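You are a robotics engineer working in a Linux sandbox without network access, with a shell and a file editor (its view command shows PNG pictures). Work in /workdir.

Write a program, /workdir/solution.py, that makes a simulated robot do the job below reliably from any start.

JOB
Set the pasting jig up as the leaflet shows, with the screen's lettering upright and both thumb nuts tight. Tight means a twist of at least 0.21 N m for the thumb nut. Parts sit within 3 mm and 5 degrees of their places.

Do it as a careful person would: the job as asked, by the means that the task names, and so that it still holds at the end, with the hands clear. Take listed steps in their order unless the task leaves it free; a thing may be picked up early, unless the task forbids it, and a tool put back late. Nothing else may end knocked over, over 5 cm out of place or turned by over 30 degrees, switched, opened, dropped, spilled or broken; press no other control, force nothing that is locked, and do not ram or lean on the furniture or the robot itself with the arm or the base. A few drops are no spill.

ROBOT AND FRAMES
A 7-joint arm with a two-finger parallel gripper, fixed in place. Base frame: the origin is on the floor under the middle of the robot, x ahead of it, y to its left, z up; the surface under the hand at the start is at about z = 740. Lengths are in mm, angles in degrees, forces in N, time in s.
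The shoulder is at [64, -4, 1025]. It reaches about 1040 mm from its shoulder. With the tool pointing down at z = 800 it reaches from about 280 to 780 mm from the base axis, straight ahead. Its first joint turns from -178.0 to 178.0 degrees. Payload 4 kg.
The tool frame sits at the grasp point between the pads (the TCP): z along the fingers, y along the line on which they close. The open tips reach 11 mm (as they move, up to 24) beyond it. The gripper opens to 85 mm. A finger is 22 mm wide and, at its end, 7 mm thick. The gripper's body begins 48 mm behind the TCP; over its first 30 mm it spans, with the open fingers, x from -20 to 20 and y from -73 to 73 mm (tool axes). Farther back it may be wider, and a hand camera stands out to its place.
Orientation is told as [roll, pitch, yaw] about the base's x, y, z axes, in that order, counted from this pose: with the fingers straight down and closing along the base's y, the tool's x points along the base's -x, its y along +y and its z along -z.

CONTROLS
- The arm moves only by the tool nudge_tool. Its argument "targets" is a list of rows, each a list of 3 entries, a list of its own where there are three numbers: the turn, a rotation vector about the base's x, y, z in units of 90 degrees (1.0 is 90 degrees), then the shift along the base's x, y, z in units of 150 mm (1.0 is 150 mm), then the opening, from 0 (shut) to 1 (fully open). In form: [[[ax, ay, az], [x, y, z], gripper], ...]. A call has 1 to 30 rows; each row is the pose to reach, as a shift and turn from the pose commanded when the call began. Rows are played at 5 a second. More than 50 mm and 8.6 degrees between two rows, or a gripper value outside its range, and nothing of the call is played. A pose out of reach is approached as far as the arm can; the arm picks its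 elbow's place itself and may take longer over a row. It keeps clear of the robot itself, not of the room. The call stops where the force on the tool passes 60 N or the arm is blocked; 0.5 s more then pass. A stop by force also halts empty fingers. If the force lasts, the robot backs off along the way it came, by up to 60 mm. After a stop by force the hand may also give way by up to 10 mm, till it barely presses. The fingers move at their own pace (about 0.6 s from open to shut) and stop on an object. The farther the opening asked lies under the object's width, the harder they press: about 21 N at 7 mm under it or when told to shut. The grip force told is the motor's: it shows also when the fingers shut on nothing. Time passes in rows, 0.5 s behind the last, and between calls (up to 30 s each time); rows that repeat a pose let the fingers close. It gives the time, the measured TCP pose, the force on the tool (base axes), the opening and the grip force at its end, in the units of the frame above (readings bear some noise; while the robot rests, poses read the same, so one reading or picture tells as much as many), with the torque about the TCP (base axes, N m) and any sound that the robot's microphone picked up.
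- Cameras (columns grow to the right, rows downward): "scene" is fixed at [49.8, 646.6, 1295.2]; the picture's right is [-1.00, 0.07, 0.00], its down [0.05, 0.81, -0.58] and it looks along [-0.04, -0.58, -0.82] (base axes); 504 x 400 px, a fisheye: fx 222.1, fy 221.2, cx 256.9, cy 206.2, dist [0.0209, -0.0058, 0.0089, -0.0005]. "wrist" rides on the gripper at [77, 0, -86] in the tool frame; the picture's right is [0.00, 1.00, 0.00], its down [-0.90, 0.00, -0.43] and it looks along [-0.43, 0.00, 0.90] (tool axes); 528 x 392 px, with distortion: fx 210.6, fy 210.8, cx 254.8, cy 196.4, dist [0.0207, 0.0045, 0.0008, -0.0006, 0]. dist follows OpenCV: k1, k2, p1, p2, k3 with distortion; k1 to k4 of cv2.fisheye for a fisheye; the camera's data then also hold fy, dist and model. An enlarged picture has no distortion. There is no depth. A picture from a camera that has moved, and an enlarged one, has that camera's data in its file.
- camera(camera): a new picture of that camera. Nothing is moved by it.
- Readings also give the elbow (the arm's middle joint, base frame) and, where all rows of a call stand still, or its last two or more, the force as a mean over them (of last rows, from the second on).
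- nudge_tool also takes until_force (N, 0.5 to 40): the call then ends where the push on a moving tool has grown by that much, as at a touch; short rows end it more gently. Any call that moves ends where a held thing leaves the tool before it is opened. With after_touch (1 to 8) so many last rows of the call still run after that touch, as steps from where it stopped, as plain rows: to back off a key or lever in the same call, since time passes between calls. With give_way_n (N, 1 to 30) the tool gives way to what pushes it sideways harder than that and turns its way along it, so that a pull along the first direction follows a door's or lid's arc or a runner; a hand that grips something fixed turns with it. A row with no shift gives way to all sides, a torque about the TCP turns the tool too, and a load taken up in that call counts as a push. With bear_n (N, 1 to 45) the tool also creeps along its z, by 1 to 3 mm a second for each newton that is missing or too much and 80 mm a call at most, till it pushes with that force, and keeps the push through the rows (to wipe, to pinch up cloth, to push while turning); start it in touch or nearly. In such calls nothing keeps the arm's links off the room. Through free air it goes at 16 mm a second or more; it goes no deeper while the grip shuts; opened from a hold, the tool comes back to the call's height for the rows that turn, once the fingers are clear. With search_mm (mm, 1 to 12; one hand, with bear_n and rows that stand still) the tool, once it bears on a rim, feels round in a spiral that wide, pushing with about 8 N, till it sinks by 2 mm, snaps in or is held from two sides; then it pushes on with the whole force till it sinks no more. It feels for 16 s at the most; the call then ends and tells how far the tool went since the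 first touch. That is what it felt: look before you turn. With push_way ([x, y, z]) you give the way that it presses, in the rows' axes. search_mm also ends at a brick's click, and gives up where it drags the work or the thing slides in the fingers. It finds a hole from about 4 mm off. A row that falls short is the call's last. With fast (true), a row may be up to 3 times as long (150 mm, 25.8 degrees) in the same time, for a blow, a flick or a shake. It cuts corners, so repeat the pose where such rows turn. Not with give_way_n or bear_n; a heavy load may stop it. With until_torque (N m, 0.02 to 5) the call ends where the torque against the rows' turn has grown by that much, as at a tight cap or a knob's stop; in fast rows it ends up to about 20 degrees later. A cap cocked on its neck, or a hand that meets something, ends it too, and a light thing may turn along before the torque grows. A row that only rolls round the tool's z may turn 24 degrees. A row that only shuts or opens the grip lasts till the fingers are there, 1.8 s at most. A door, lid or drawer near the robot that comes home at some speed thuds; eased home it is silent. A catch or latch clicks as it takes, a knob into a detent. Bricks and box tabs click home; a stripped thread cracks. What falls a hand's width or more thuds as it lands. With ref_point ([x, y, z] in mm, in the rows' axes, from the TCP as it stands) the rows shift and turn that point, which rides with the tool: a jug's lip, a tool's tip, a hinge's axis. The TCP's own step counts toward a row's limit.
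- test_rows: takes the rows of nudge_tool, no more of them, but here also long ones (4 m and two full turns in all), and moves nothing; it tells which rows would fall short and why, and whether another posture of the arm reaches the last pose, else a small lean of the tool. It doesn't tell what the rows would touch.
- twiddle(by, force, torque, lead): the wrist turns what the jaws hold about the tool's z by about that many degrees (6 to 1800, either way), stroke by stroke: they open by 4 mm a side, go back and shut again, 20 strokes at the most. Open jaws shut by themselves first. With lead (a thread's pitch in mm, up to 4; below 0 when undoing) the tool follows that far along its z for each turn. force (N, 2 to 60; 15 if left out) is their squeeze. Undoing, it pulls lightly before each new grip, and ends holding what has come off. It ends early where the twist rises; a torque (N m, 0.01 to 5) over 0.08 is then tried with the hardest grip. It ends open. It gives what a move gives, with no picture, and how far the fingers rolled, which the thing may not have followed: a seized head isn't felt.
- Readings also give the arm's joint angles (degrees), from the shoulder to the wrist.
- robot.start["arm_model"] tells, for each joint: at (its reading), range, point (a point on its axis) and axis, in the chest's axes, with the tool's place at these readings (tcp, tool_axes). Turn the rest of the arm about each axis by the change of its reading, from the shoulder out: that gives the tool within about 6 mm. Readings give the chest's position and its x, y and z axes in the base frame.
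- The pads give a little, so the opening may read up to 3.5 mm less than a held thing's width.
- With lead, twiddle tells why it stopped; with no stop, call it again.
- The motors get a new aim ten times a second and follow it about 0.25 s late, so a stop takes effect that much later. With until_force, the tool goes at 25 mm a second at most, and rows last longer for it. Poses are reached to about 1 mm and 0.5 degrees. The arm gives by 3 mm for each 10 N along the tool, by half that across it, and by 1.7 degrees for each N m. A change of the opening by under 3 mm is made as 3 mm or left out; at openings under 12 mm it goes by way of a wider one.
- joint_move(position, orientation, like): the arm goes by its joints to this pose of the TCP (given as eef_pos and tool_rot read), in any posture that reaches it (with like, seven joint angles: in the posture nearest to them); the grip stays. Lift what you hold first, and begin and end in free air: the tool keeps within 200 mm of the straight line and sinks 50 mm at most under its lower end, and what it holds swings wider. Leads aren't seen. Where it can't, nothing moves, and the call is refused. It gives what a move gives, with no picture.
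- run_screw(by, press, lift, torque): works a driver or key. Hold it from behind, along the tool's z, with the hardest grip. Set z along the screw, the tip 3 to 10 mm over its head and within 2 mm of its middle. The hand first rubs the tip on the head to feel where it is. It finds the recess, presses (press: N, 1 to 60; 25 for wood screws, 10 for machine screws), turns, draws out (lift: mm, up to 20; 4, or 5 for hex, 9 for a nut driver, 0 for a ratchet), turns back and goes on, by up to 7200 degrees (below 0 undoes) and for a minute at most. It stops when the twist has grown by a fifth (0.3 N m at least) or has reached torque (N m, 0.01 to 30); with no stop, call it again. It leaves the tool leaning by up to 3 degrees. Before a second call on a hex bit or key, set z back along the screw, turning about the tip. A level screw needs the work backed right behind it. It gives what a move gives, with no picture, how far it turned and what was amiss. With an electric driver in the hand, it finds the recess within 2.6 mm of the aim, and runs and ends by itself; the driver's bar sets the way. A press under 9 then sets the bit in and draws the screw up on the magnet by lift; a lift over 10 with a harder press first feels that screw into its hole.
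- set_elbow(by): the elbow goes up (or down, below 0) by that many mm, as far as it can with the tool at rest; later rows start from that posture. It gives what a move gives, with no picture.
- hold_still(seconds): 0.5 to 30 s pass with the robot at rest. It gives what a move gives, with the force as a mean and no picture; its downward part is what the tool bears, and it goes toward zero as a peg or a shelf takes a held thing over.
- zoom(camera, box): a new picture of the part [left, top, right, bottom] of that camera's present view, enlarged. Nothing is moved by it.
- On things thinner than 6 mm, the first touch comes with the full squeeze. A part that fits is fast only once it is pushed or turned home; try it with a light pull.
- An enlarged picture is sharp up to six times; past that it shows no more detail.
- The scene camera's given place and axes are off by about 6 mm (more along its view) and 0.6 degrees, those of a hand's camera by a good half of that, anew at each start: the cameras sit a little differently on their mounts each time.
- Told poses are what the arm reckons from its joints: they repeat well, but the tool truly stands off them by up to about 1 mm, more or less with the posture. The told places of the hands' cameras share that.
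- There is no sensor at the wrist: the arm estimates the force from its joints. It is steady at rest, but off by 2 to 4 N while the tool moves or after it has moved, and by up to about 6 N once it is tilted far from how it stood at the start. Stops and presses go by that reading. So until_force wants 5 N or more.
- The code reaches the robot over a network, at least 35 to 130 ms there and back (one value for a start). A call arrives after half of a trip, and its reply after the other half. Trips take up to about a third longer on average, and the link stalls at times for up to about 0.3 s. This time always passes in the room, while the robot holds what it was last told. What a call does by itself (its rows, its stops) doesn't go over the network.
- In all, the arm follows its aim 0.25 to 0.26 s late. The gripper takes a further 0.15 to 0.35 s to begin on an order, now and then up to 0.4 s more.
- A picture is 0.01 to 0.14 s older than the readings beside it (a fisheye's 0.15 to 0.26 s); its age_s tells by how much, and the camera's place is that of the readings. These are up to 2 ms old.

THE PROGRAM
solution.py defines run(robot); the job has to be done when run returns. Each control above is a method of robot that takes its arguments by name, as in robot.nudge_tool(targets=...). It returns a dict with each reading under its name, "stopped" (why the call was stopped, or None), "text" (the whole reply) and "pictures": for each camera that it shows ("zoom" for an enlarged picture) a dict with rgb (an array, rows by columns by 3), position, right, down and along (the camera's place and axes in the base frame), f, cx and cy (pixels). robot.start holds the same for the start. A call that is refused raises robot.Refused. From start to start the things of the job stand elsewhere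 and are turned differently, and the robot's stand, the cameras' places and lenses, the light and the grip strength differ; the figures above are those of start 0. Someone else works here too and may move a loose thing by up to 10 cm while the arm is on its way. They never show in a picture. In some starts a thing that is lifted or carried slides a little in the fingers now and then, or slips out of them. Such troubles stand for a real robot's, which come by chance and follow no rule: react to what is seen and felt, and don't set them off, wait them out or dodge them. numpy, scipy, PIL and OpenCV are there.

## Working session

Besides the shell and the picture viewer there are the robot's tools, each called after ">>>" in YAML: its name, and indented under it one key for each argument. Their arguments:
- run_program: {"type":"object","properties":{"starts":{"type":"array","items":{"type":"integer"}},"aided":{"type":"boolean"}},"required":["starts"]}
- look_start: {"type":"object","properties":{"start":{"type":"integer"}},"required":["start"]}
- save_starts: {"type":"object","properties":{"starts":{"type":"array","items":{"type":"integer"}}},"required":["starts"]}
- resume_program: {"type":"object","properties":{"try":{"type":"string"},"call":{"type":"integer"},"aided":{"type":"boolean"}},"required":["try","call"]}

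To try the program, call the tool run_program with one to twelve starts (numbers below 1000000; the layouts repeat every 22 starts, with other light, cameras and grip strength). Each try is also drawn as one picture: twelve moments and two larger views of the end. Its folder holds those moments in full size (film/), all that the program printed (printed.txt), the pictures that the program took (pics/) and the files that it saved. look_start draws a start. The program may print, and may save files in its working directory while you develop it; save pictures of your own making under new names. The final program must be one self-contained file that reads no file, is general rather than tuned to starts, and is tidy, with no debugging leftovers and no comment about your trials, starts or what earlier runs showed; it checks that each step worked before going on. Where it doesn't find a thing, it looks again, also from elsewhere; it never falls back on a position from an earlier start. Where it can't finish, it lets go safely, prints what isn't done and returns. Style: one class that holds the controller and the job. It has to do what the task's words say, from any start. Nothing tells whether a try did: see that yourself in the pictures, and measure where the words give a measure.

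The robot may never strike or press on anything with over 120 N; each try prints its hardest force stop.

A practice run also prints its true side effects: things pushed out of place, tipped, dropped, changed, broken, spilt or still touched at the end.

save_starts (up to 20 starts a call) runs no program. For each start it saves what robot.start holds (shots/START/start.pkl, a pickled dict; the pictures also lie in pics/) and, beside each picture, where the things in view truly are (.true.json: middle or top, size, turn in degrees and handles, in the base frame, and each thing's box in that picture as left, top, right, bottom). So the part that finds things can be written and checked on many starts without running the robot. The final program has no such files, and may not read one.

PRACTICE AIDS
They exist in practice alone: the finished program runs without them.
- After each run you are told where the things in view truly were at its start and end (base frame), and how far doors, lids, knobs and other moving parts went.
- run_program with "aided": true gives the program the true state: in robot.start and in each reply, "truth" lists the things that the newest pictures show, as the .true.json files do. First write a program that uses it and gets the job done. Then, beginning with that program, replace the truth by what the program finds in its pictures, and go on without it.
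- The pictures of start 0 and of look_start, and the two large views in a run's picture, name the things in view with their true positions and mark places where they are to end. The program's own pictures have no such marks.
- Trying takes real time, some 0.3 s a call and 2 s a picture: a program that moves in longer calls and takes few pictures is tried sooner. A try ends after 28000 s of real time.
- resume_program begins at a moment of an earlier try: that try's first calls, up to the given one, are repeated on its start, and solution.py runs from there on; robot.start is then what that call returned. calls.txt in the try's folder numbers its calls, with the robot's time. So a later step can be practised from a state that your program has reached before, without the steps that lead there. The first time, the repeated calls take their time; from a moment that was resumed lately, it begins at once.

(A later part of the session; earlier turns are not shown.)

```bash
cd /workdir && cat src/a_geom.py src/b_shapes.py
```

```text
"""Sets the pasting jig up as its leaflet shows.

Order of work: chalkboard, stop pegs, screen, toe clamps, thumb nuts, squeegee.
Every part is found by fitting a solid model of it to pictures of the wrist camera.
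Lengths are in mm, angles in degrees, poses are 4 x 4 matrices in the base frame.
"""
import contextlib
import functools
import heapq
import itertools
from types import SimpleNamespace as Record

import cv2
import numpy as np
from scipy.optimize import least_squares
from scipy.spatial import ConvexHull
from scipy.spatial.transform import Rotation

BENCH = 740.0
UP = np.array([0.0, 0.0, 1.0])


# ---------------------------------------------------------------------------- geometry

def unit(v):
    v = np.asarray(v, float)
    return v / np.maximum(np.linalg.norm(v, axis=-1, keepdims=True), 1e-9)


def wrap(angle):
    return (angle + 180.0) % 360.0 - 180.0


def heading(v):
    return np.degrees(np.arctan2(v[1], v[0]))


def pose(position=(0, 0, 0), turn=(0, 0, 0)):
    """A pose from a position and a rotation vector."""
    out = np.eye(4)
    out[:3, :3] = cv2.Rodrigues(np.radians(np.asarray(turn, float)))[0]
    out[:3, 3] = position
    return out


def flat(x=0.0, y=0.0, z=0.0, yaw=0.0):
    return pose((x, y, z), (0, 0, yaw))


def frame(x, y, z, position):
    out = np.eye(4)
    out[:3] = np.column_stack([x, y, z, position])
    return out


def inverse(a):
    out = np.eye(4)
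    out[:3, :3] = a[:3, :3].T
    out[:3, 3] = -a[:3, :3].T @ a[:3, 3]
    return out


def apply(a, points):
    return np.asarray(points, float) @ a[:3, :3].T + a[:3, 3]


def shifted(a, by):
    return pose(by) @ a


def squared(a):
    """The pose with its axes made square again, which rounding undoes."""
    return pose(a[:3, 3], turn_between(np.eye(4), a))


def levelled(a):
    """The pose set flat on the bench."""
    return flat(a[0, 3], a[1, 3], BENCH, heading(a[:3, 0]))


def turn_between(a, b):
    """The rotation vector that turns pose a into pose b."""
    return Rotation.from_matrix(b[:3, :3] @ a[:3, :3].T).as_rotvec(degrees=True)


def angle_between(u, v):
    return float(np.degrees(np.arccos(np.clip(unit(u) @ unit(v), -1, 1))))


# ---------------------------------------------------------------------------- the arm's build

SHOULDER = np.array([60.0, 0.0, 1025.0])
UPPER_ARM, FOREARM, HAND_LENGTH = 420.8, 314.4, 309.5
FINGERS_DOWN = np.diag([-1.0, 1.0, -1.0, 1.0])
FULL_OPENING = 85.0
REACH = 720.0
CAMERA = np.array([77.0, 0.0, -86.0])
SIGHT = unit([-0.09, 0.0, 1.0])


def tool_at(arm, joints):
    """The tool's pose at these joint angles, in the chest's axes, by the robot's model of its arm."""
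    tool = frame(*arm["tool_axes"], arm["tcp"])
    for point, axis, change in reversed(list(zip(arm["point"], arm["axis"], np.subtract(joints, arm["at"])))):
        tool = pose(point, change * np.array(axis)) @ pose(np.negative(point)) @ tool
    return tool


def wrist_of(tool):
    return tool[:3, 3] - HAND_LENGTH * tool[:3, 2]


def lean_of(direction):
    """The rotation vector that swings fingers pointing down to this direction."""
    return unit(np.cross(-UP, direction)) * angle_between(-UP, direction)


def tool_pose(position, lean, yaw):
    return pose(position, lean) @ flat(yaw=yaw) @ FINGERS_DOWN


def posture(tool):
    """Lean, yaw and roll of a tool pose; roll 0 is the middle of the last joint's range."""
    lean = lean_of(tool[:3, 2])
    outward = heading(wrist_of(tool) - SHOULDER) + 180.0
    roll = wrap(heading(-(pose(turn=-lean) @ tool)[:3, 0]) - outward)
    return lean, outward + roll, roll


def fingertip(opening):
    """How far the tips reach beyond the TCP at this opening."""
    return np.sqrt(57.15 ** 2 - (opening / 2 - 5.3) ** 2) - 33.0


def elbow_of(wrist):
    """Where the raised elbow stands for this place of the wrist."""
    span = np.linalg.norm(wrist - SHOULDER)
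    way = unit(wrist - SHOULDER)
    along = (span ** 2 + UPPER_ARM ** 2 - FOREARM ** 2) / (2 * span)
    rise = np.sqrt(max(UPPER_ARM ** 2 - along ** 2, 0.0))
    return SHOULDER + along * way + rise * unit(UP - way[2] * way)


def reachable(tool, reach=REACH, roll=150.0):
    wrist = wrist_of(tool)
    return (300.0 < np.linalg.norm(wrist - SHOULDER) < reach
            and np.linalg.norm((wrist - SHOULDER)[:2]) > 170.0
            and angle_between(wrist - elbow_of(wrist), tool[:3, 2]) < 108.0
            and abs(posture(tool)[2]) < roll)


def viewpoints(point, distance, roll=0.0):
    """Tool poses from which the wrist camera sees the point above the fingers, steepest first."""
    outward = unit((point - SHOULDER) * [1, 1, 0])
    for lean in (0, 8, -8, 16, -16, 24, 32, 40, 48, 56, 64):
        tool = tool_pose((0, 0, 0), np.cross(-UP, outward) * lean, heading(outward) + 180 + roll)
        tool[:3, 3] = point - tool[:3, :3] @ (CAMERA + SIGHT * distance)
        if reachable(tool, REACH - 20.0):
            yield tool


# ---------------------------------------------------------------------------- solid models

def box(x, y, z):
    return np.array(list(itertools.product(x, y, z)), float)


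def rounded(x, y, z, radius):
    ways = unit([way for way in itertools.product((-1, 0, 1), repeat=3) if any(way)])
    core = box(*((low + radius, high - radius) for low, high in (x, y, z)))
    return np.vstack([corner + radius * ways[(ways * (corner - core.mean(axis=0)) >= 0).all(axis=1)] for corner in core])


def ring(radius, z, x=0.0, y=0.0, sides=32):
    turn = np.linspace(0, 2 * np.pi, sides, endpoint=False)
    return np.column_stack([x + radius * np.cos(turn), y + radius * np.sin(turn), np.full(sides, z)])


def outline(x, y, z):
    return np.array([[-x, y[0], z], [x, y[0], z], [x, y[1], z], [-x, y[1], z]], float)


def both_sides(corners, colour):
    return [(corners, colour), (corners * [-1, 1, 1], colour)]


def tray(outer, wall, height, floor, colour, floor_colour):
    (x, y), top = np.divide(outer, 2), (0, height)
    return [*both_sides(box((x - wall, x), (-y, y), top), colour),
            (box((-x, x), (y - wall, y), top), colour), (box((-x, x), (-y, wall - y), top), colour),
            (box((wall - x, x - wall), (wall - y, y - wall), (0, floor)), floor_colour)]


def bulk(solids):
    """Convex solids, each given by its corners, as planes for tests of distance and sight."""
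    planes = [np.unique(ConvexHull(corners).equations.round(5), axis=0) for corners in solids]
    corners = np.vstack(solids)
    centre = (corners.min(axis=0) + corners.max(axis=0)) / 2
    return Record(planes=np.vstack(planes), firsts=np.cumsum([0] + [len(p) for p in planes[:-1]]), solids=solids,
                  corners=corners, centre=centre, radius=np.linalg.norm(corners - centre, axis=1).max())


def distance_to(shape, points):
    """Distance of points from a shape, negative inside and a little short round its corners."""
    over = points @ shape.planes[:, :3].T + shape.planes[:, 3]
    return np.maximum.reduceat(over, shape.firsts, axis=1).min(axis=1)


def spaced(a, b, step):
    count = max(1, round(np.linalg.norm(b - a) / step))
    return a + (b - a) * (np.arange(count)[:, None] + 0.5) / count


def model(solids, openings=(), step=3.0):
    """A shape with samples of its edges (place, way, two normals) and of its coloured skin.

    Solids are pairs of corners and colour; openings are the outlines of holes.
    """
    shape = bulk([corners for corners, _ in solids])
    edges, skin = [], {}
    scatter = np.random.default_rng(0)
    for corners, colour in solids:
        hull = ConvexHull(corners)
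        for i, facet in enumerate(hull.simplices):
            normal, (a, b, c) = hull.equations[i, :3], corners[facet]
            area = np.linalg.norm(np.cross(b - a, c - a)) / 2
            points = scatter.dirichlet([1, 1, 1], int(area / step ** 2 + scatter.random())) @ [a, b, c]
            skin.setdefault(colour, []).extend(points[distance_to(shape, points + 0.2 * normal) > 0])
            for j in hull.neighbors[i]:
                other = hull.equations[j, :3]
                if j > i and normal @ other < 0.999 and colour != "paste":
                    a, b = corners[np.intersect1d(facet, hull.simplices[j])]
                    edges.extend([*p, *unit(b - a), *normal, *other] for p in spaced(a, b, step))
    edges = np.array(edges)
    point, way, first, second = np.split(edges, 4, axis=1)
    across = unit(second - first), unit(second + first)
    filled = sum(distance_to(shape, point + 0.1 * side * axis) < 0 for axis in across for side in (-1, 1))
    holes = [[*p, *unit(b - a), *UP, *-UP] for loop in openings
             for a, b in zip(loop, np.roll(loop, 1, axis=0)) for p in spaced(a, b, step)]
    shape.edges = np.vstack([edges[filled % 2 == 1], *holes])
    shape.skin = {colour: scatter.permutation(points) for colour, points in skin.items()}
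    return shape


@functools.lru_cache(maxsize=None)
def fingers(opening):
    """The fingers and palm in tool axes, as far as they hide things from the wrist camera."""
    tip, half = fingertip(opening), opening / 2
    pad = np.vstack([box((-11.5, 11.5), (half, half + 7.5), [tip]), box((-12, 12), (half, half + 15), [tip - 40])])
    link = np.vstack([box((-15, 15), (half + 6, half + 24), [tip - 36]),
                      box((-21, 21), (0.6 * half, half + 36), (-58, -80))])
    return bulk([pad, link, pad * [1, -1, 1], link * [1, -1, 1], box((-30, 30), (-45, 45), (-70, -140))])


def resting(kind, down):
    """The pose of a thing that lies over the origin with this direction of its own pointing down."""
    lean = lean_of(unit(down)) if down[2] < 1 else (180, 0, 0)
    place = pose(turn=np.negative(lean)) @ pose(-SHAPES[kind].centre)
    return shifted(place, -UP * apply(place, SHAPES[kind].corners)[:, 2].min())


STUD, HOLE, SLOT_Y, NEST_Y, PLATE = (101.65, 12.0), (45.1, -54.3), -73.15, 12.0, 20.0
SQUEEGEE = [(np.vstack([box((-35, 35), (-0.9, 0.9), [0]), box((-35, 35), (-2.5, 2.5), (4.5, 45))]), "orange"),
            (rounded((-34.9, 34.9), (-4.35, 4.35), (42.8, 56), 2.1), "orange")]
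HOLDER, HOLDER_FLOOR = (box((-45, 45), (-22, 22), (0, 19)), "pale"), 5.0

SHAPES = {
    "jig": model(
        [(box((-130, 130), (-85, 85), (0, PLATE)), "brown"),
         *both_sides(np.vstack([box((80.7, 88.9), (-28, 52), (PLATE, 25.5)),
                                box((83.2, 88.9), (-28, 52), [28])]), "pale"),
         *both_sides(np.vstack([box((35, 75.2), (70.2, 78.4), (PLATE, 25.5)),
                                box((35, 75.2), (72.7, 78.4), [28])]), "pale"),
         *both_sides(np.vstack([ring(2.8, PLATE, *STUD, 12), ring(3.0, 73, *STUD, 12),
                                ring(2.0, 74, *STUD, 12)]), "steel")],
        [ring(8.3, PLATE, *HOLE, 24), ring(8.3, PLATE, -HOLE[0], HOLE[1], 24),
         outline(35.8, (SLOT_Y - 3.3, SLOT_Y + 3.3), PLATE)], step=5.0),
    "chalkboard": model(tray((160, 115), 10, 20, 4, "white", "black"), step=5.0),
    "screen": model([*tray((138.6, 93.6), 7, 28, 2, "grey", "teal"),
                     (box((-52, 52), (27, 33), (1, 2.5)), "paste")], step=5.0),
    "peg": model([(np.vstack([ring(6.6, 0), ring(8, 1.5), ring(8, 48.5), ring(6.6, 50)]), "tan")],
                 [ring(6.6, 0), ring(6.6, 50)], step=2.0),
    "clamp": model([(box((-11.9, 12), (-11, 11), (0, 42)), "red"), (box((-11.9, 41), (-11, 11), (32.4, 42)), "red")],
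                   [ring(3.9, 42, sides=16), ring(3.9, 0, sides=16)], step=2.0),
    "nut": model([(np.vstack([ring(14.58, 4.9, sides=10), ring(14.58, 16, sides=10)]), "soot"),
                  (np.vstack([ring(8, 0), ring(8, 6)]), "soot")],
                 [ring(3.3, 16, sides=16), ring(3.3, 0, sides=16)], step=1.5),
    "squeegee": model(SQUEEGEE, step=1.7),
    "holder": model([HOLDER], step=4.0),
    "squeegee in its holder": model([HOLDER, *((c + UP * HOLDER_FLOOR, colour) for c, colour in SQUEEGEE)]),
    "leaflet": model([(np.vstack([box((-210, 210), (-95, 98), [0]), box((-210, 210), [52], [265])]), "white")],
                     step=14.0),
}

# For each kind: the colour that gives it away and the height at which that shows, the turn after
# which it looks the same when upright, and the other sides on which it can come to lie.
LOOKS = {
    "jig": ("brown", 20, 360, []),
    "chalkboard": ("black", 4, 180, []),
    "screen": ("teal", 2, 360, []),
    "peg": ("tan", 20, 1, [(1, 0, 0)]),
    "clamp": ("red", 25, 360, [(0, 1, 0), (0, -1, 0), (-1, 0, 0), (32, 0, -28.7), (0, 0, 1)]),
    "nut": ("soot", 10, 36, [(1, 0, 0), (-1, 0, 0), (0, 0, 1)]),
    "squeegee": ("orange", 10, 180, [(0, 44, -1.9)]),
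    "squeegee in its holder": ("orange", 40, 180, []),
}
```

```bash
cd /workdir && cat src/c_vision.py
```

```text
# ---------------------------------------------------------------------------- pictures

# Redness, yellowness and brightness against the bench top: middle and spread.
COLOURS = {
    "brown": ((0.05, -0.02, -0.52), (0.10, 0.12, 0.28)),
    "pale": ((-0.06, 0.02, -0.05), (0.10, 0.10, 0.35)),
    "white": ((-0.15, -0.20, 0.00), (0.11, 0.11, 0.65)),
    "grey": ((-0.27, -0.22, -0.20), (0.22, 0.13, 0.60)),
    "black": ((-0.17, -0.21, -1.10), (0.15, 0.15, 0.45)),
    "soot": ((-0.10, -0.13, -0.90), (0.16, 0.16, 0.55)),
    "teal": ((-0.68, -0.19, -0.32), (0.25, 0.15, 0.45)),
    "paste": ((0.42, -0.14, -0.70), (0.35, 0.18, 0.50)),
    "red": ((0.75, -0.08, -0.80), (0.36, 0.20, 0.65)),
    "tan": ((0.08, 0.21, -0.40), (0.14, 0.13, 0.55)),
    "orange": ((0.27, 0.62, -0.42), (0.17, 0.33, 0.50)),
}
MOUNT_SPREAD = (4.0, 4.0, 6.0, 0.4, 0.4, 0.4)


def tones(rgb):
    """Colours as redness, yellowness and brightness, all logarithmic."""
    red, green, blue = np.moveaxis(np.log(rgb + np.float32(0.04)), -1, 0)
    return np.stack([red - green, green - blue, (red + green + blue) / 3], axis=-1)


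def wood_colour(rgb):
    """The colour of the light wood that makes up many of these pixels of the bench."""
    pixels = rgb.reshape(-1, 3).astype(np.float32)
    tone = tones(pixels / 150)
    wood = (np.abs(tone[:, :2] - 0.32) < 0.23).all(axis=1)
    if wood.sum() < 100:
        return np.median(pixels, axis=0) + 1
    return np.median(pixels[wood & (tone[:, 2] >= np.median(tone[wood, 2]))], axis=0)


def make_view(picture, mount, wood, hand):
    """A picture made ready for fitting; mount corrects the camera's told pose."""
    rgb = cv2.GaussianBlur((picture["rgb"] / wood).astype(np.float32), (0, 0), 0.8)
    contrast = rgb @ np.float32([[0.33, 1.2, 0.0], [0.33, -1.2, 1.5], [0.33, 0.0, -1.5]])
    grain = np.percentile(np.linalg.norm(np.diff(contrast, axis=0), axis=2), 35)
    eye = squared(frame(picture["right"], picture["down"], picture["along"], picture["position"])) @ mount
    return Record(rgb=picture["rgb"], contrast=contrast, tones=tones(cv2.GaussianBlur(rgb, (0, 0), 0.8)) - tones(np.ones(3)),
                  eye=eye, hand=hand, f=picture["f"], centre=np.array([picture["cx"], picture["cy"]]),
                  size=np.array(rgb.shape[1::-1]), faint=float(np.hypot(0.012, 1.5 * grain)), likeness={}, gaps=None)


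def corrected(view, mount):
    return Record(**{**vars(view), "eye": view.eye @ mount})


def likeness(view, colour):
    if colour not in view.likeness:
        middle, spread = COLOURS[colour]
        misfit = (((view.tones - middle) / spread) ** 2).sum(axis=2)
        view.likeness[colour] = (1 / (1 + (misfit / 1.6) ** 3)).astype(np.float32)
    return view.likeness[colour]


def edge_gaps(view):
    """For eight directions, the distance of each pixel from the nearest edge that faces that way."""
    if view.gaps is None:
        dx, dy = (cv2.Sobel(view.contrast, cv2.CV_32F, *order) * 125 for order in ((1, 0), (0, 1)))
        edges = cv2.Canny(dx.astype(np.int16), dy.astype(np.int16), 1000 * view.faint, 1600 * view.faint, L2gradient=True)
        facing = np.angle(((dx + 1j * dy) ** 2).sum(axis=2))
        view.gaps = np.stack([
            cv2.distanceTransform(np.uint8((edges == 0) | (np.cos(facing - way) < 0.75)), cv2.DIST_L2, 3)
            for way in np.arange(8) * np.pi / 4])
    return view.gaps


def project(view, points, eye=None):
    eye = view.eye if eye is None else eye
    local = (points - eye[:3, 3]) @ eye[:3, :3]
    return local[..., :2] / np.maximum(local[..., 2:], 1.0) * view.f + view.centre


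def pixel_size(view, point):
    return float((point - view.eye[:3, 3]) @ view.eye[:3, 2]) / view.f


def pick(image, pixels, *layer):
    """The nearest pixels' values."""
    columns, rows = np.moveaxis(np.clip(pixels + 0.5, 0, np.array(image.shape[:-3:-1]) - 1).astype(int), -1, 0)
    return image[(*layer, rows, columns)]


def hidden(points, eye, shape, place, slack):
    """Which points the shape hides from the eye; slack shrinks the shape."""
    near = apply(inverse(place), points) @ shape.planes[:, :3].T + shape.planes[:, 3] + slack
    far = apply(inverse(place), eye) @ shape.planes[:, :3].T + shape.planes[:, 3] + slack
    fall = near - far
    crossing = near / np.where(np.abs(fall) < 1e-9, 1e-9, fall)
    enter = np.maximum.reduceat(np.where(fall > -1e-9, crossing, 0.0), shape.firsts, axis=1)
    leave = np.minimum.reduceat(np.where(fall > -1e-9, 1.0, crossing), shape.firsts, axis=1)
    return (np.maximum(enter, 0.0) < leave).any(axis=1)


def in_sight(view, points, others):
    """Which points lie in the picture, hidden neither by the hand nor by the other things."""
    pixels, eye = project(view, points), view.eye[:3, 3]
    seen = ((pixels > 3) & (pixels < view.size - 4)).all(axis=1)
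    for shape, place, slack in [(*view.hand, 0.0), *((SHAPES[t.kind], t.pose, 0.3) for t in others)]:
        if seen.any():
            seen[seen] = ~hidden(points[seen], eye, shape, place, slack)
    return seen


def shown_edges(view, shape, place, others):
    """The outlines and sharp creases in view, and their share of those that face the camera."""
    eye = view.eye[:3, 3]
    point, _, first, second = np.split(shape.edges, 4, axis=1)
    ray = apply(inverse(place), eye) - point
    rim = (ray * first).sum(axis=1) * (ray * second).sum(axis=1) < 0
    edges = shape.edges[rim | ((first * second).sum(axis=1) < 0.5)]
    edges = edges[~hidden(apply(place, edges[:, :3]), eye, shape, place, 0.03)]
    seen = in_sight(view, apply(place, edges[:, :3]), others)
    return edges[seen], seen.sum() / max(len(seen), 1)


def shown_skin(view, shape, place, others, most=40):
    """Points of the skin in view, by colour."""
    skin = {}
    for colour, points in shape.skin.items():
        points = points[:4 * most]
        points = points[~hidden(apply(place, points), view.eye[:3, 3], shape, place, 0.03)]
        points = points[in_sight(view, apply(place, points), others)]
        if len(points) > 3 and colour in COLOURS:
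            skin[colour] = points[:most]
    return skin


def lay_edges(view, edges, place):
    """Where edges fall in the picture, and the direction across them there."""
    pixels = project(view, apply(place, edges[:, :3]))
    along = unit(project(view, apply(place, edges[:, :3] + 0.1 * edges[:, 3:6])) - pixels)
    return pixels, along[:, ::-1] * [-1, 1]


def match_edges(view, edges, place, window):
    """For each edge point the nearest clear edge in the picture: pixel, direction across, weight."""
    pixels, across = lay_edges(view, edges, place)
    offsets = np.arange(-window - 1.0, window + 1.01, 0.5)
    line = pixels[:, None] + across[:, None] * offsets[:, None]
    profile = sum(cv2.remap(view.contrast, np.float32(line + aside * across[:, None, ::-1] * [1, -1]), None,
                            cv2.INTER_LINEAR, borderMode=cv2.BORDER_REPLICATE) for aside in (-1.5, 0, 1.5)) / 3
    slope = np.linalg.norm(profile[:, 2:] - profile[:, :-2], axis=2)
    before, peak, after, offsets = slope[:, :-2], slope[:, 1:-1], slope[:, 2:], offsets[2:-2]
    clarity = np.where((peak >= before) & (peak >= after) & (peak > 0.6 * view.faint), peak / (peak + 2 * view.faint), 0)
    best = np.arange(len(edges)), np.argmax(clarity * np.exp(-(offsets / window) ** 2), axis=1)
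    nudge = 0.25 * (before - after)[best] / np.minimum((before - 2 * peak + after)[best], -1e-6)
    return pixels + across * (offsets[best[1]] + np.clip(nudge, -0.5, 0.5))[:, None], across, clarity[best]


def refine(views, kind, place, spread, others=(), window=5.0, axes=np.eye(4), mount_spread=(0,) * 6):
    """Fits a shape's edges to pictures, starting from a nearby pose.

    spread holds how far the pose may be off, in shifts and turns along the axes; mount_spread the
    same for the camera on the hand. Returns the pose and the camera's correction.
    """
    shape = SHAPES[kind]
    pivot = frame(*axes[:3, :3].T, apply(place, shape.centre))
    spread = np.array([*spread, *mount_spread], float)
    steps = np.diag(spread)[spread > 0]

    def poses(x):
        change = x @ steps
        return pivot @ pose(change[:3], change[3:6]) @ inverse(pivot) @ place, pose(change[6:9], change[9:])

    def misses(x):
        where, mount = poses(x)
        return np.concatenate([((project(view, apply(where, edges[:, :3]), view.eye @ mount) - pixels) * across)
                               .sum(axis=1) for view, edges, pixels, across, _ in matches])

    x = np.zeros(len(steps))
    for reach in np.geomspace(max(window, 2.5), 2.0, 3 + int(window > 6) + int(window > 12)):
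        where, mount = poses(x)
        matches = []
        for view in views:
            moved = corrected(view, mount)
            edges, _ = shown_edges(moved, shape, where, others)
            if len(edges):
                matches.append((view, edges, *match_edges(moved, edges, where, reach)))
        if not matches:
            break
        clarity = np.concatenate([match[-1] for match in matches])
        for _ in range(3):
            miss = misses(x)
            slopes = np.column_stack([(misses(x + 1e-3 * e) - miss) / 1e-3 for e in np.eye(len(x))])
            weight = clarity / (1 + (3 * miss / reach) ** 2) * 400 * len(matches) / len(miss) / reach
            x -= np.linalg.solve(slopes.T * weight @ slopes + np.eye(len(x)), slopes.T * weight @ miss + x)
    return tuple(map(squared, poses(x)))


def judge(view, kind, place, others=()):
    """How well a picture bears out a thing at a pose: by edges and by colour, and how much of it shows."""
    shape = SHAPES[kind]
    edges, share = shown_edges(view, shape, place, others)
    skin = shown_skin(view, shape, place, others)
    if len(edges) < 10 or not skin:
        return Record(kind=kind, pose=place, edges=0.0, colour=0.0, merit=0.0, share=0.0)
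    slack = max(1.3, 0.4 / pixel_size(view, apply(place, shape.centre)))
    pixels, across, clarity = match_edges(view, edges, place, slack + 1)
    near = np.linalg.norm(pixels - lay_edges(view, edges, place)[0], axis=1) < slack
    rarity = np.square(np.square(np.square(across @ across.T))).sum(axis=1) ** -0.6
    support = float(np.average(near * np.minimum(clarity / 0.45, 1), weights=rarity))
    colour = float(np.mean([pick(likeness(view, c), project(view, apply(place, p))).mean() for c, p in skin.items()]))
    return Record(kind=kind, pose=place, edges=support, colour=colour, merit=np.sqrt(support * colour), share=share)


def sweep(view, kind, places, shifts, slack, others):
    """Tries each pose at each shift; returns the best shifted poses, with their scores, best first."""
    shape, gaps, results = SHAPES[kind], edge_gaps(view), []
    for place in places:
        edges, _ = shown_edges(view, shape, place, others)
        skin = shown_skin(view, shape, place, others, most=20)
        if len(edges) < 10 or not skin:
            continue
        edges = edges[::1 + len(edges) // 90]
        across = lay_edges(view, edges, place)[1]
        way = np.round(np.arctan2(across[:, 1], across[:, 0]) * 8 / np.pi).astype(int) % 8
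        gap = pick(gaps, project(view, apply(place, edges[:, :3]) + shifts[:, None]), way)
        colour = np.mean([pick(likeness(view, c), project(view, apply(place, p) + shifts[:, None])).mean(axis=1)
                          for c, p in skin.items()], axis=0)
        score = np.exp(-(gap / slack) ** 2).mean(axis=1) * (colour + 0.15)
        results.append((score.max(), shifted(place, shifts[score.argmax()])))
    return sorted(results, key=lambda result: -result[0])


def grid(span, step, axes=np.eye(3)[:2]):
    line = np.arange(-int(span / step), int(span / step) + 1) * step
    return np.stack(np.meshgrid(line, line), axis=-1).reshape(-1, 2) @ axes


def pick_round(view, centre, span):
    """The pixels that show the bench within the span of the centre."""
    points = centre + grid(span, 4.0)
    return view.rgb[tuple(project(view, points[in_sight(view, points, ())]).astype(int).T[::-1])]


def blobs(views, kind, centres, span, others):
    """Points near any of the centres, at its height, where all pictures show the kind's colour gathered."""
    found = []
    for centre in centres:
        points = centre + grid(span, SHAPES[kind].radius / 8)
        like = np.array([pick(likeness(view, LOOKS[kind][0]), project(view, points)) for view in views])
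        for view, row in zip(views, like):
            row[row < 0.1] = 0
            row[row > 0] *= in_sight(view, points[row > 0], others)
        like = (like.mean(axis=0) ** min(len(views), 2)).reshape(round(np.sqrt(len(points))), -1)
        peak = cv2.GaussianBlur(like, (0, 0), 3) - cv2.GaussianBlur(like, (0, 0), 8)
        tops = np.flatnonzero((peak == cv2.dilate(peak, np.ones((11, 11)))) & (peak > 0.06))
        found += zip(peak.ravel()[tops], points[tops])
    distinct = []
    for _, point in sorted(found, key=lambda blob: -blob[0]):
        if all(np.linalg.norm((point - other)[:2]) > 0.6 * SHAPES[kind].radius for other in distinct):
            distinct.append(point)
    return distinct


def rank(thing):
    return thing.edges * thing.merit * thing.share ** 0.3


def best_fit(view, kind, places, span, others, spread=None, axes=np.eye(4)):
    """The best fit to be had from these poses, shifted by up to the span along x and y of the axes."""
    step = min(SHAPES[kind].radius / 16, span / 4)
    slack = max(2.0, 1.3 * step / pixel_size(view, apply(places[0], SHAPES[kind].centre)))
    shifts = grid(span, step, axes[:3, :2].T)
    starts = [places[0]] + [place for _, place in sweep(view, kind, places, shifts, slack, others)[:4]]
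    fits = [refine([view], kind, place, spread or (step, step, 1, 0, 0, 6), others, 1.5 * slack, axes)[0]
            for place in starts]
    return max((judge(view, kind, place, others) for place in fits), key=rank)


def agreement(views, kind, place):
    """The pose of a thing on the bench, and the camera's correction, on which pictures from all round agree."""
    corners = SHAPES[kind].corners
    turned = [place @ flat(yaw=yaw) for yaw in (0, 3, -3)]
    shown = [project(view, apply(best_fit(view, kind, turned, 36, (), (6, 6, 6, 0, 0, 3)).pose, corners)) for view in views]

    def poses(x):
        return place @ flat(*x[:2] * 8, 0, x[2] * 2), pose(x[3:6] * MOUNT_SPREAD[:3], x[6:] * MOUNT_SPREAD[3:])

    def misses(x):
        where, mount = poses(x)
        return np.concatenate([x, *((project(view, apply(where, corners), view.eye @ mount) - pixels).ravel() / 4
                                    for view, pixels in zip(views, shown))])

    place, rough = poses(least_squares(misses, np.zeros(9), loss="cauchy").x)
    place, fine = refine([corrected(view, rough) for view in views], kind, place, (8, 8, 0.3, 0, 0, 2), window=8,
                         mount_spread=MOUNT_SPREAD)
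    return place, rough @ fine


def spins(kind, place):
    """The pose, and for a nut also those in between which its flats repeat."""
    return [place @ flat(yaw=yaw) for yaw in ((0, 9, -9, 18) if kind == "nut" else (0,))]


def explained(view, kind, place):
    """The share of the kind's colour in a picture that a thing in this pose accounts for."""
    like = likeness(view, LOOKS[kind][0])
    mask = np.zeros_like(like)
    for corners in SHAPES[kind].solids:
        cv2.fillConvexPoly(mask, cv2.convexHull(np.int32(project(view, apply(place, corners)))), 1.0)
    return (like * mask).sum() / like.sum()


def fit_in_hand(view, kind, place, tool):
    """Fits a held thing, which may have slid along the pads or swung about the line between them."""
    spin = 6.0 if kind == "nut" else 0.5
    step = min(SHAPES[kind].radius / 30, 2.0)
    slack = max(2.0, 1.3 * step / pixel_size(view, apply(place, SHAPES[kind].centre)))
    fit = best_fit(view, kind, spins(kind, place), 3, (), (1, 1.2, 0.7, 0.7, 0.7, spin), tool)
    for enough, swing, span in ((0.96, 12, 12), (0.85, 45, 24)):
        if fit.edges < enough:
            swung = [tool @ pose(turn=(0, by, 0)) @ inverse(tool) @ place for by in range(-swing, swing + 1, 3)]
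            starts = sweep(view, kind, swung, grid(span, step, tool[:3, (0, 2)].T), slack, ())[:9]
            slid = []
            for start in [fit.pose] + [start for _, start in starts]:
                for window in (9.0, 5.0):
                    start = refine([view], kind, start, (3, 1.2, 4, 1, 5, spin), (), window, tool)[0]
                slid.append(judge(view, kind, start))
            fit = max([fit, *slid], key=lambda thing: thing.edges + 0.5 * explained(view, kind, thing.pose)
                      + 0.03 * (thing is fit)
                      - 0.002 * np.linalg.norm(turn_between(place, thing.pose) @ tool[:3, 1]))
    return fit


def right_way_round(view, screen, others):
    """The screen's pose, turned about if the red bead above its lettering lies on the other side."""
    places, redness = [screen, screen @ flat(yaw=180)], []
    for place in places:
        points = shown_skin(view, SHAPES["screen"], place, others).get("paste")
        redness.append((COLOURS["paste"][0][0] + COLOURS["teal"][0][0]) / 2 if points is None else
                       np.median(pick(view.tones[..., 0], project(view, apply(place, points)))))
    return places[int(np.argmax(redness))]


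def detect(view, kind, centre, span, others, fallen=False):
    """What may be things of a kind that rest at the centre's height and within the span of it."""
    _, height, period, sides = LOOKS[kind]
    rests = [(resting(kind, -UP), period)] + [(resting(kind, side), 360) for side in sides if fallen]
    return [best_fit(view, kind, [flat(x, y, centre[2], yaw) @ rest for rest, turn in rests for yaw in range(0, turn, 9)],
                     0.55 * SHAPES[kind].radius, others)
            for x, y, _ in blobs([view], kind, [centre + UP * height], span, others)[:12]]


def middle(thing):
    return apply(thing.pose, SHAPES[thing.kind].centre)


def gap_to(things, points):
    """The distance of each point from the nearest of the things or the bench."""
    return np.min([points[:, 2] - BENCH,
                   *(distance_to(SHAPES[t.kind], apply(inverse(t.pose), points)) for t in things)], axis=0)


def fits_among(thing, others):
    """Whether a thing rests on something and takes up no room that another one fills."""
    shape = SHAPES[thing.kind]
    body = apply(thing.pose, np.vstack([shape.corners, *(points[:100] for points in shape.skin.values())]))
    footprint = body * [1, 1, 0] + UP * (body[:, 2].min() + 1)
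    return (-4 < gap_to(others, body).min() < 7
            and all(np.mean(distance_to(SHAPES[t.kind], apply(inverse(t.pose), footprint)) < 0) < 0.1 for t in others))


def verdict(views, kind, place, others):
    """How well several pictures bear out a thing at a pose; close and open views count most."""
    verdicts = [judge(view, kind, refine([view], kind, place, (1, 1, 1, 0, 0, 0), others, 3.0)[0], others)
                for view in views]
    weights = [1e-12 + v.share ** 2 / pixel_size(view, place[:3, 3]) ** 2 for view, v in zip(views, verdicts)]
    edges, colour = np.average([(v.edges, v.colour) for v in verdicts], axis=0, weights=weights)
    return Record(kind=kind, pose=place, edges=edges, colour=colour, merit=np.sqrt(edges * colour),
                  share=max(v.share for v in verdicts))


def convincing(found):
    """The finds that are sure enough, one for each place, the most certain first."""
    distinct = []
    for thing in sorted(found, key=lambda thing: -thing.merit * thing.edges ** 2):
        radius = SHAPES[thing.kind].radius
        if thing.edges > (0.67 if radius > 50 else 0.78) and thing.colour > 0.3 and thing.share > 0.3 and all(
                np.linalg.norm(middle(thing) - middle(t)) > 0.7 * radius for t in distinct):
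            distinct.append(thing)
    return distinct


def identify(views, kind, centre, span, others, fallen=False):
    """Things of a kind that rest flat at the centre's height and that all the pictures agree on."""
    guesses = [guess for view in views for guess in detect(view, kind, centre, span, others, fallen)
               if guess.edges > 0.55 and guess.colour > 0.2 and guess.share > 0.25]
    found = []
    for guess in sorted(guesses, key=lambda thing: -thing.merit * thing.edges * thing.share):
        if fits_among(guess, others) and all(np.linalg.norm(middle(guess) - middle(t)) > 5 for t in found):
            place = refine(views, kind, guess.pose, (4, 4, 1, 0, 0, 3), others, 4.0)[0]
            found.append(verdict(views, kind, place, others))
    return convincing(thing for thing in found if fits_among(thing, others))


def attitudes(kind):
    """Poses with the thing's middle at the origin that cover all the ways in which it can be turned."""
    period, out = LOOKS[kind][2], []
    for tilt in range(0, {"chalkboard": 60, "screen": 60, "peg": 90}.get(kind, 180) + 1, 15):
        count = max(1, round(np.sin(np.radians(tilt)) * period / 15))
        for spin, yaw in itertools.product(np.arange(count) * period / count, range(0, 360 if tilt % 180 else period, 15)):
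            out.append(flat(yaw=yaw) @ pose(turn=(tilt, 0, 0)) @ flat(yaw=spin) @ pose(-SHAPES[kind].centre))
    return out


def identify_leaning(views, kind, centre, span, others, likely):
    """Things of a kind at any slant round the centre or near the likely poses, from pictures taken well apart."""
    radius, found = SHAPES[kind].radius, []
    slack = max(2.0, radius / 8 / pixel_size(views[0], centre))
    starts = [place @ pose(turn=tilt) for place in likely for tilt in grid(8, 8)]
    for point in blobs(views, kind, [centre + UP * z for z in range(5, 75, 8)], span, others)[:3]:
        first, *rest = sorted(views, key=lambda view: -in_sight(view, point + grid(radius, radius / 3), others).sum())
        best = sweep(first, kind, [shifted(place, point) for place in attitudes(kind)],
                     grid(0.6 * radius, radius / 10, first.eye[:3, :2].T), slack, others)[:80]
        depths = np.outer(np.linspace(-0.8, 0.8, 17) * min(radius, 40), unit(point - first.eye[:3, 3]))
        for view in rest:
            starts += [place for _, place in sweep(view, kind, [place for _, place in best], depths, slack, others)[:6]]
    for place in starts:
        for window in (2.5 * slack, 4.0):
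            place = refine(views, kind, place, (5, 5, 5, 10, 10, 10), others, window)[0]
        if apply(place, SHAPES[kind].corners)[:, 2].min() > BENCH - 3:
            found.append(verdict(views, kind, place, others))
    return convincing(found)
```

```bash
cd /workdir && cat src/d_plan.py
```

```text
# ---------------------------------------------------------------------------- planning

def round_grips(z, width, period, first=0, penalty=0):
    return [((0, 0, z), flat(yaw=yaw)[:3, 0], width, penalty) for yaw in range(first, 180, period)]


def wall_grips(x, y, z, wall):
    return [((side * x, 0, z), (1, 0, 0), wall, 12) for side in (1, -1)] + \
           [((0, side * y, z), (0, 1, 0), wall, 0) for side in (1, -1)]


# A point that the pads must cover, the line on which they close, the width there, and a penalty.
GRIPS = {
    "chalkboard": wall_grips(75, 52.5, 15, 10),
    "screen": wall_grips(65.8, 43.3, 23.5, 7),
    "peg": round_grips(44, 16, 15) + [((0, 0, 34), (0, 1, 0), 16, 0), ((0, 0, 25), (0, 0, 1), 50, 30)],
    "clamp": [((0, 0, 32), (0, 1, 0), 22, 0), ((14.35, 0, 37), (1, 0, 0), 52.7, 25),
              ((0, 0, 18), (1, 0, 0), 24, 20), ((0, 0, 21), (0, 0, 1), 42, 20)],
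    "nut": [*round_grips(10.5, 28, 36), *round_grips(10.5, 29, 36, 18, 20), *round_grips(7, 29, 36, 18, 40),
            ((0, 0, 8), (0, 0, 1), 16, 20)],
    "squeegee": [((0, 0, 50), (0, 1, 0), 9, 0), *(((0, y, 50), (1, 0, 0), 70, 25 + 5 * abs(y)) for y in (0, 3, -3))],
}
CLEAR_HEIGHT = BENCH + 90.0
CARRY_ROOM = 17.0
STAND_OFF = 45.0
NUT_RANGE = 705.0
JIG_GYRATION = 115.0


@functools.lru_cache(maxsize=None)
def hand_balls(opening):
    """Fingers, gripper, camera and wrist as points with radii, in tool axes."""
    tip, half = fingertip(opening), opening / 2
    side = [(x, half + out * (7 + back / 5), tip - back, 0)
            for x in np.linspace(-11, 11, 5) for out in (0, 0.5, 1) for back in (0, 5, 10, 16, 24, 32, 40)]
    side += [(x, half + out, z, 14) for x in (-6, 6) for out, z in ((14, tip - 52), (20, -66))] + [(0, 28, -72, 24)]
    core = [(0, 0, -70, 22), (0, 0, -105, 38), (0, 0, -140, 38), (82, 0, -97, 32)]
    core += [(0, 0, z, 47) for z in (-190, -230, -270, -310)]
    return np.vstack([side, np.multiply(side, [1, -1, 1, 1]), core])


def clearance(tool, opening, things):
    """The least room between hand or forearm and the bench or any of the things."""
    balls, wrist = hand_balls(round(opening)), wrist_of(tool)
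    forearm = wrist + np.outer([0.3, 0.6], elbow_of(wrist) - wrist)
    room = gap_to(things, np.vstack([apply(tool, balls[:, :3]), forearm]))
    return float((room - [*balls[:, 3], 55, 55]).min())


def backed(tool, by):
    return tool @ pose((0, 0, -by))


def lifted(tool, opening, load=None):
    """The pose straight above in which hand and load, given by points on it, pass over all parts."""
    balls = hand_balls(round(opening))
    lowest = (apply(tool, balls[:, :3])[:, 2] - balls[:, 3]).min()
    if load is not None:
        lowest = min(lowest, apply(tool, load)[:, 2].min())
    return shifted(tool, UP * max(0.0, CLEAR_HEIGHT - lowest))


def between(a, b, step, turn=8.0):
    """Poses from a to b, rolling the way that keeps the last joint in its range."""
    (lean_a, yaw_a, roll_a), (lean_b, yaw_b, roll_b) = posture(a), posture(b)
    yaw_b = yaw_a + roll_b - roll_a + wrap(yaw_b - roll_b - yaw_a + roll_a)
    shift = b[:3, 3] - a[:3, 3]
    count = 1 + int(max(np.linalg.norm(shift) / step, (abs(yaw_b - yaw_a) + np.linalg.norm(lean_b - lean_a)) / turn))
    return [tool_pose(a[:3, 3] + shift * t, lean_a + (lean_b - lean_a) * t, yaw_a + (yaw_b - yaw_a) * t)
            for t in np.arange(1, count + 1) / count]


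def leeway(tool, opening, things, load):
    """The least room round the hand and its load, if it has one."""
    room = clearance(tool, opening, things)
    return room if load is None else min(room, gap_to(things, apply(tool, load)).min())


def skimming(poses, start, goal, opening, things, load):
    """The poses let down near to what lies beneath them, so that a part that slips has not far to fall."""
    heights = np.array([p[2, 3] for p in poses])
    for i, p in enumerate(poses):
        while leeway(shifted(p, UP * (heights[i] - 4 - p[2, 3])), opening, things, load) > CARRY_ROOM:
            heights[i] -= 4
    heights[[0, -1]] = np.maximum(heights[[0, -1]], (start[2, 3], goal[2, 3]))
    rows = np.abs(np.subtract.outer(range(len(poses)), range(len(poses))))
    heights = (heights - 20.0 * np.maximum(rows - 1, 0)).max(axis=1)
    return [shifted(p, UP * (height - p[2, 3])) for p, height in zip(poses, heights)]


def route(start, goal, opening, things, load=None):
    """Poses that lead up and across till over the goal, drawn in toward the robot where something is in the way."""
    choices, ends = [], [lifted(end, opening, load) for end in (start, goal)]
    for inward, rise in ((0, 0), (70, 0), (150, 0), (70, 100), (150, 200), (250, 100)):
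        stops = [shifted(end, unit((SHOULDER - end[:3, 3]) * [1, 1, 0]) * inward + UP * rise) for end in ends]
        stops = [ends[0], *stops, ends[1]]
        across = [ends[0]] + [p for a, b in zip(stops, stops[1:]) if np.abs(a - b).max() > 1e-3
                              for p in between(a, b, 40.0 if load is None else 25.0)]
        room = min([leeway(p, opening, things, load) for p in across] + [12.0])
        choices.append((room - 8 * (not all(reachable(p, REACH + 10, 178) for p in across)), across))
        if choices[-1][0] >= 12:
            break
    across = max(choices, key=lambda choice: choice[0])[1]
    if load is not None:
        across = skimming(across, start, goal, opening, things, load)
    return [*between(start, across[0], 12.0), *across, across[-1]]


def strain(tool):
    """A penalty for tilt, roll and stretch; infinite out of reach."""
    tilt = angle_between(tool[:3, 2], -UP)
    if tilt > 76 or not reachable(tool, REACH + 7):
        return np.inf
    stretch = np.linalg.norm(wrist_of(tool) - SHOULDER)
    return (0.3 * tilt + tilt ** 2 / 150 + max(0, abs(posture(tool)[2]) - 60) ** 2 / 250
            + max(0, stretch - 680) ** 2 / 70)


def alike(kind, place):
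    """The poses, turned about its own z, in which a thing is just the same."""
    return [place @ flat(yaw=yaw) for yaw in range(0, 360, max(15, LOOKS[kind][2]))]


def holds(kind):
    """All ways for the pads to lie on a thing, swung about the line between them: pose, width and penalty."""
    for (point, axis, width, penalty), flip, swing in itertools.product(GRIPS[kind], (1, -1), range(0, 360, 5)):
        closing = flip * np.array(axis, float)
        ahead = -UP if abs(closing[2]) < 0.5 else np.array([1.0, 0.0, 0.0])
        grip = frame(np.cross(closing, ahead), closing, ahead, point) @ pose(turn=(0, swing, 0))
        camera = apply(grip, CAMERA + (0, 0, 6 - fingertip(width)))
        overhead = max(0.0, 28 - angle_between(camera - SHAPES[kind].centre, UP))
        yield grip, width, penalty + (2 if kind == "squeegee" else 1) * overhead


def grasps(thing, goals, others):
    """Plans to take a thing and set it down in one of the goal poses, the least strained first."""
    shape, kind = SHAPES[thing.kind], thing.kind
    turns = [np.eye(4)] + [pose((0, 0, 2 * shape.centre[2]), (0, 180, 0))] * (kind == "peg")
    places, ways = [thing.pose @ turn for turn in turns] + list(goals), list(holds(kind))
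    depths = list(itertools.product((12, 9, 6.5, 5, 3.5), (0, 6, -6), (7, 4)))

    def hand(way, sink, aside, gap):
        grip, width, _ = ways[way]
        return grip @ pose((aside, 0, sink - fingertip(width))), width, min(width + 2 * gap, FULL_OPENING)

    @functools.lru_cache(maxsize=None)
    def effort(place, way):
        return strain(places[place] @ hand(way, 6, 0, 0)[0])

    @functools.lru_cache(maxsize=None)
    def room(place, way, depth):
        tool, width, opening = hand(way, *depth)
        at = places[place] @ tool
        stops = at, lifted(at, width, apply(inverse(tool), shape.corners)), backed(at, STAND_OFF)
        if not all(reachable(stop, REACH + 8, 160) for stop in stops):
            return 0.0
        return grasp_room(kind, places[place], tool, width, opening, others)

    options = sorted((ways[way][2] + effort(start, way) + effort(goal, way), start, goal, way)
                     for start in range(len(turns)) for way in range(len(ways)) if np.isfinite(effort(start, way))
                     for goal in range(len(turns), len(places)) if np.isfinite(effort(goal, way)))
    queue = [(cost + 12 - sink + abs(aside) + 2 * (7 - gap), False, *option, (sink, aside, gap))
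             for cost, *option in options[:3000] for sink, aside, gap in depths]
    heapq.heapify(queue)
    offered = set()
    while queue:
        cost, checked, start, goal, way, depth = heapq.heappop(queue)
        if (start, goal, way) in offered:
            continue
        if checked:
            offered.add((start, goal, way))
            tool, width, opening = hand(way, *depth)
            yield Record(cost=cost, thing=thing, turned=turns[start], tool=tool, width=width, opening=opening,
                         goal=places[goal], take=places[start] @ tool, put=places[goal] @ tool)
        elif room(start, way, depth) > 1.2 and room(goal, way, depth) > 1.2:
            least = min(room(start, way, depth), room(goal, way, depth))
            heapq.heappush(queue, (cost + 3 * max(0.0, 4 - least), True, start, goal, way, depth))


def grasp_room(kind, place, tool, width, opening, others):
    """The least room that the hand has while it comes to a thing, shuts and lifts."""
    itself, at = Record(kind=kind, pose=place), place @ tool
    room = min(clearance(at, width, others), clearance(at @ pose((0, 0, fingertip(width) - fingertip(opening))),
                                                       opening, [*others, itself]))
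    for back in (15, 30, STAND_OFF):
        if room > 1.2:
            room = min(room, clearance(backed(at, back), opening, [*others, itself]),
                       clearance(shifted(at, UP * 1.5 * back), width, others))
    return room


def surface(kind):
    """Points all over a thing."""
    shape = SHAPES[kind]
    return np.vstack([shape.corners, shape.edges[::3, :3], *(points[:150] for points in shape.skin.values())])


def room_for(kind, place, others):
    """The least distance between a thing in this pose and the others."""
    body = apply(place, surface(kind))
    return min((distance_to(SHAPES[t.kind], apply(inverse(t.pose), body)).min() for t in others), default=np.inf)


def stagings(thing, goals, spots, others):
    """Plans that set a thing down on a free spot, upright or else so that it can be stood up next."""
    def places(spot, down):
        if thing.kind == "squeegee" and down[2] == -1:
            every = [place for other in others if other.kind == "holder"
                     for place in alike("squeegee", shifted(other.pose, UP * HOLDER_FLOOR))]
            return every if thing.pose[2, 2] < 0.9 else []
        every = [flat(*spot, BENCH, yaw) @ resting(thing.kind, down) for yaw in range(0, 360, 30)]
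        return [place for place in every
                if room_for(thing.kind, place, others) > 20 and misplaced(thing.kind, thing.pose, place) > 20]

    free = [spot for spot in spots if gap_to(others, np.array([[*spot, BENCH + 40]]))[0] > 30]
    free.sort(key=lambda spot: abs(range_of([*spot, 0]) - 500) + 0.3 * np.linalg.norm(spot - thing.pose[:2, 3]))
    for down, spot in itertools.product([-UP, *LOOKS[thing.kind][3][:2]], free[:4]):
        upright = places(spot, -UP) + goals
        rests = [place for place in places(spot, down)
                 if down[2] == -1 or any(grasps(Record(kind=thing.kind, pose=place), upright, others))]
        yield from itertools.islice(grasps(thing, rests, others), 8)


def corner_first(slot, end):
    """Poses that take the squeegee into a slot: one corner in, along to the slot's end, then the other corner."""
    corner = np.array([35.0 * end, 0.0, 0.0])
    return [slot @ pose(corner + (end * along, 0, height), (0, end * swing, 0)) @ pose(-corner)
            for along, height, swing in ((-2.5, 17, 8), (-2.5, 9, 8), (1.8, 9, 8), (1.8, 7, 0), (0.5, 4, 0))]


def range_of(point):
    return np.linalg.norm((point - SHOULDER)[:2])


def plan_pull(jig, home, stud, others):
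    """Poses through which the jig slides when one stud is pulled into reach of the upright hand.

    Of the ways to pull, the one is taken that keeps the jig nearest its home and off other things.
    """
    choices = []
    for aside in range(-60, 61, 10):
        path = [jig]
        while range_of(apply(path[-1], stud)) > NUT_RANGE - 5:
            arm = path[-1][:3, :3] @ stud
            pull = 3 * flat(yaw=aside)[:3, :3] @ unit((SHOULDER - apply(path[-1], stud)) * [1, 1, 0])
            turn = np.cross(arm, pull)[2] / (arm[:2] @ arm[:2] + JIG_GYRATION ** 2)
            path.append(flat(*(path[-1][:3, 3] + pull - turn * np.cross(UP, arm)),
                             heading(path[-1][:3, 0]) + np.degrees(turn)))
        strayed = max(np.linalg.norm((path[-1] - home)[:2, 3]) / 50, abs(turn_between(home, path[-1])[2]) / 30)
        crowded = max(0.0, 8 - min(room_for("jig", place, others) for place in path[::-3]))
        choices.append((strayed + 10 * max(0.0, strayed - 0.85) + 0.05 * crowded, path))
    return min(choices, key=lambda choice: choice[0])[1]


def twisting_grip(nut, others):
    """The tool pose along a nut's axis that leaves the hand the most room for its strokes."""
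    position = apply(nut, UP * (fingertip(28) + 3.0))
    outward = heading(position - SHOULDER) + 180

    def room(roll):
        return min(20.0, *(clearance(backed(tool_pose(position, (0, 0, 0), outward + roll + stroke), 30), 44, others)
                           for stroke in range(-150, 151, 30)))

    return tool_pose(position, (0, 0, 0), outward + max((30, 0, 60, -30, 90, -60, 120), key=room))


def misplaced(kind, place, seat):
    """How far a thing is from where it should be: its farthest corner, or the ends of its axis or handle."""
    points = {"peg": [(0, 0, 0), (0, 0, 50)], "nut": [(0, 0, 0), (0, 0, 16)],
              "squeegee": [(-35, 0, 42), (35, 0, 42)]}.get(kind, SHAPES[kind].corners)
    return np.linalg.norm(apply(place, points) - apply(seat, points), axis=1).max()


def apart(a, b):
    """How far two tool poses are from each other, a degree counting like 1.5 mm."""
    return max(np.linalg.norm((a - b)[:3, 3]), 1.5 * np.linalg.norm(turn_between(a, b)))
```

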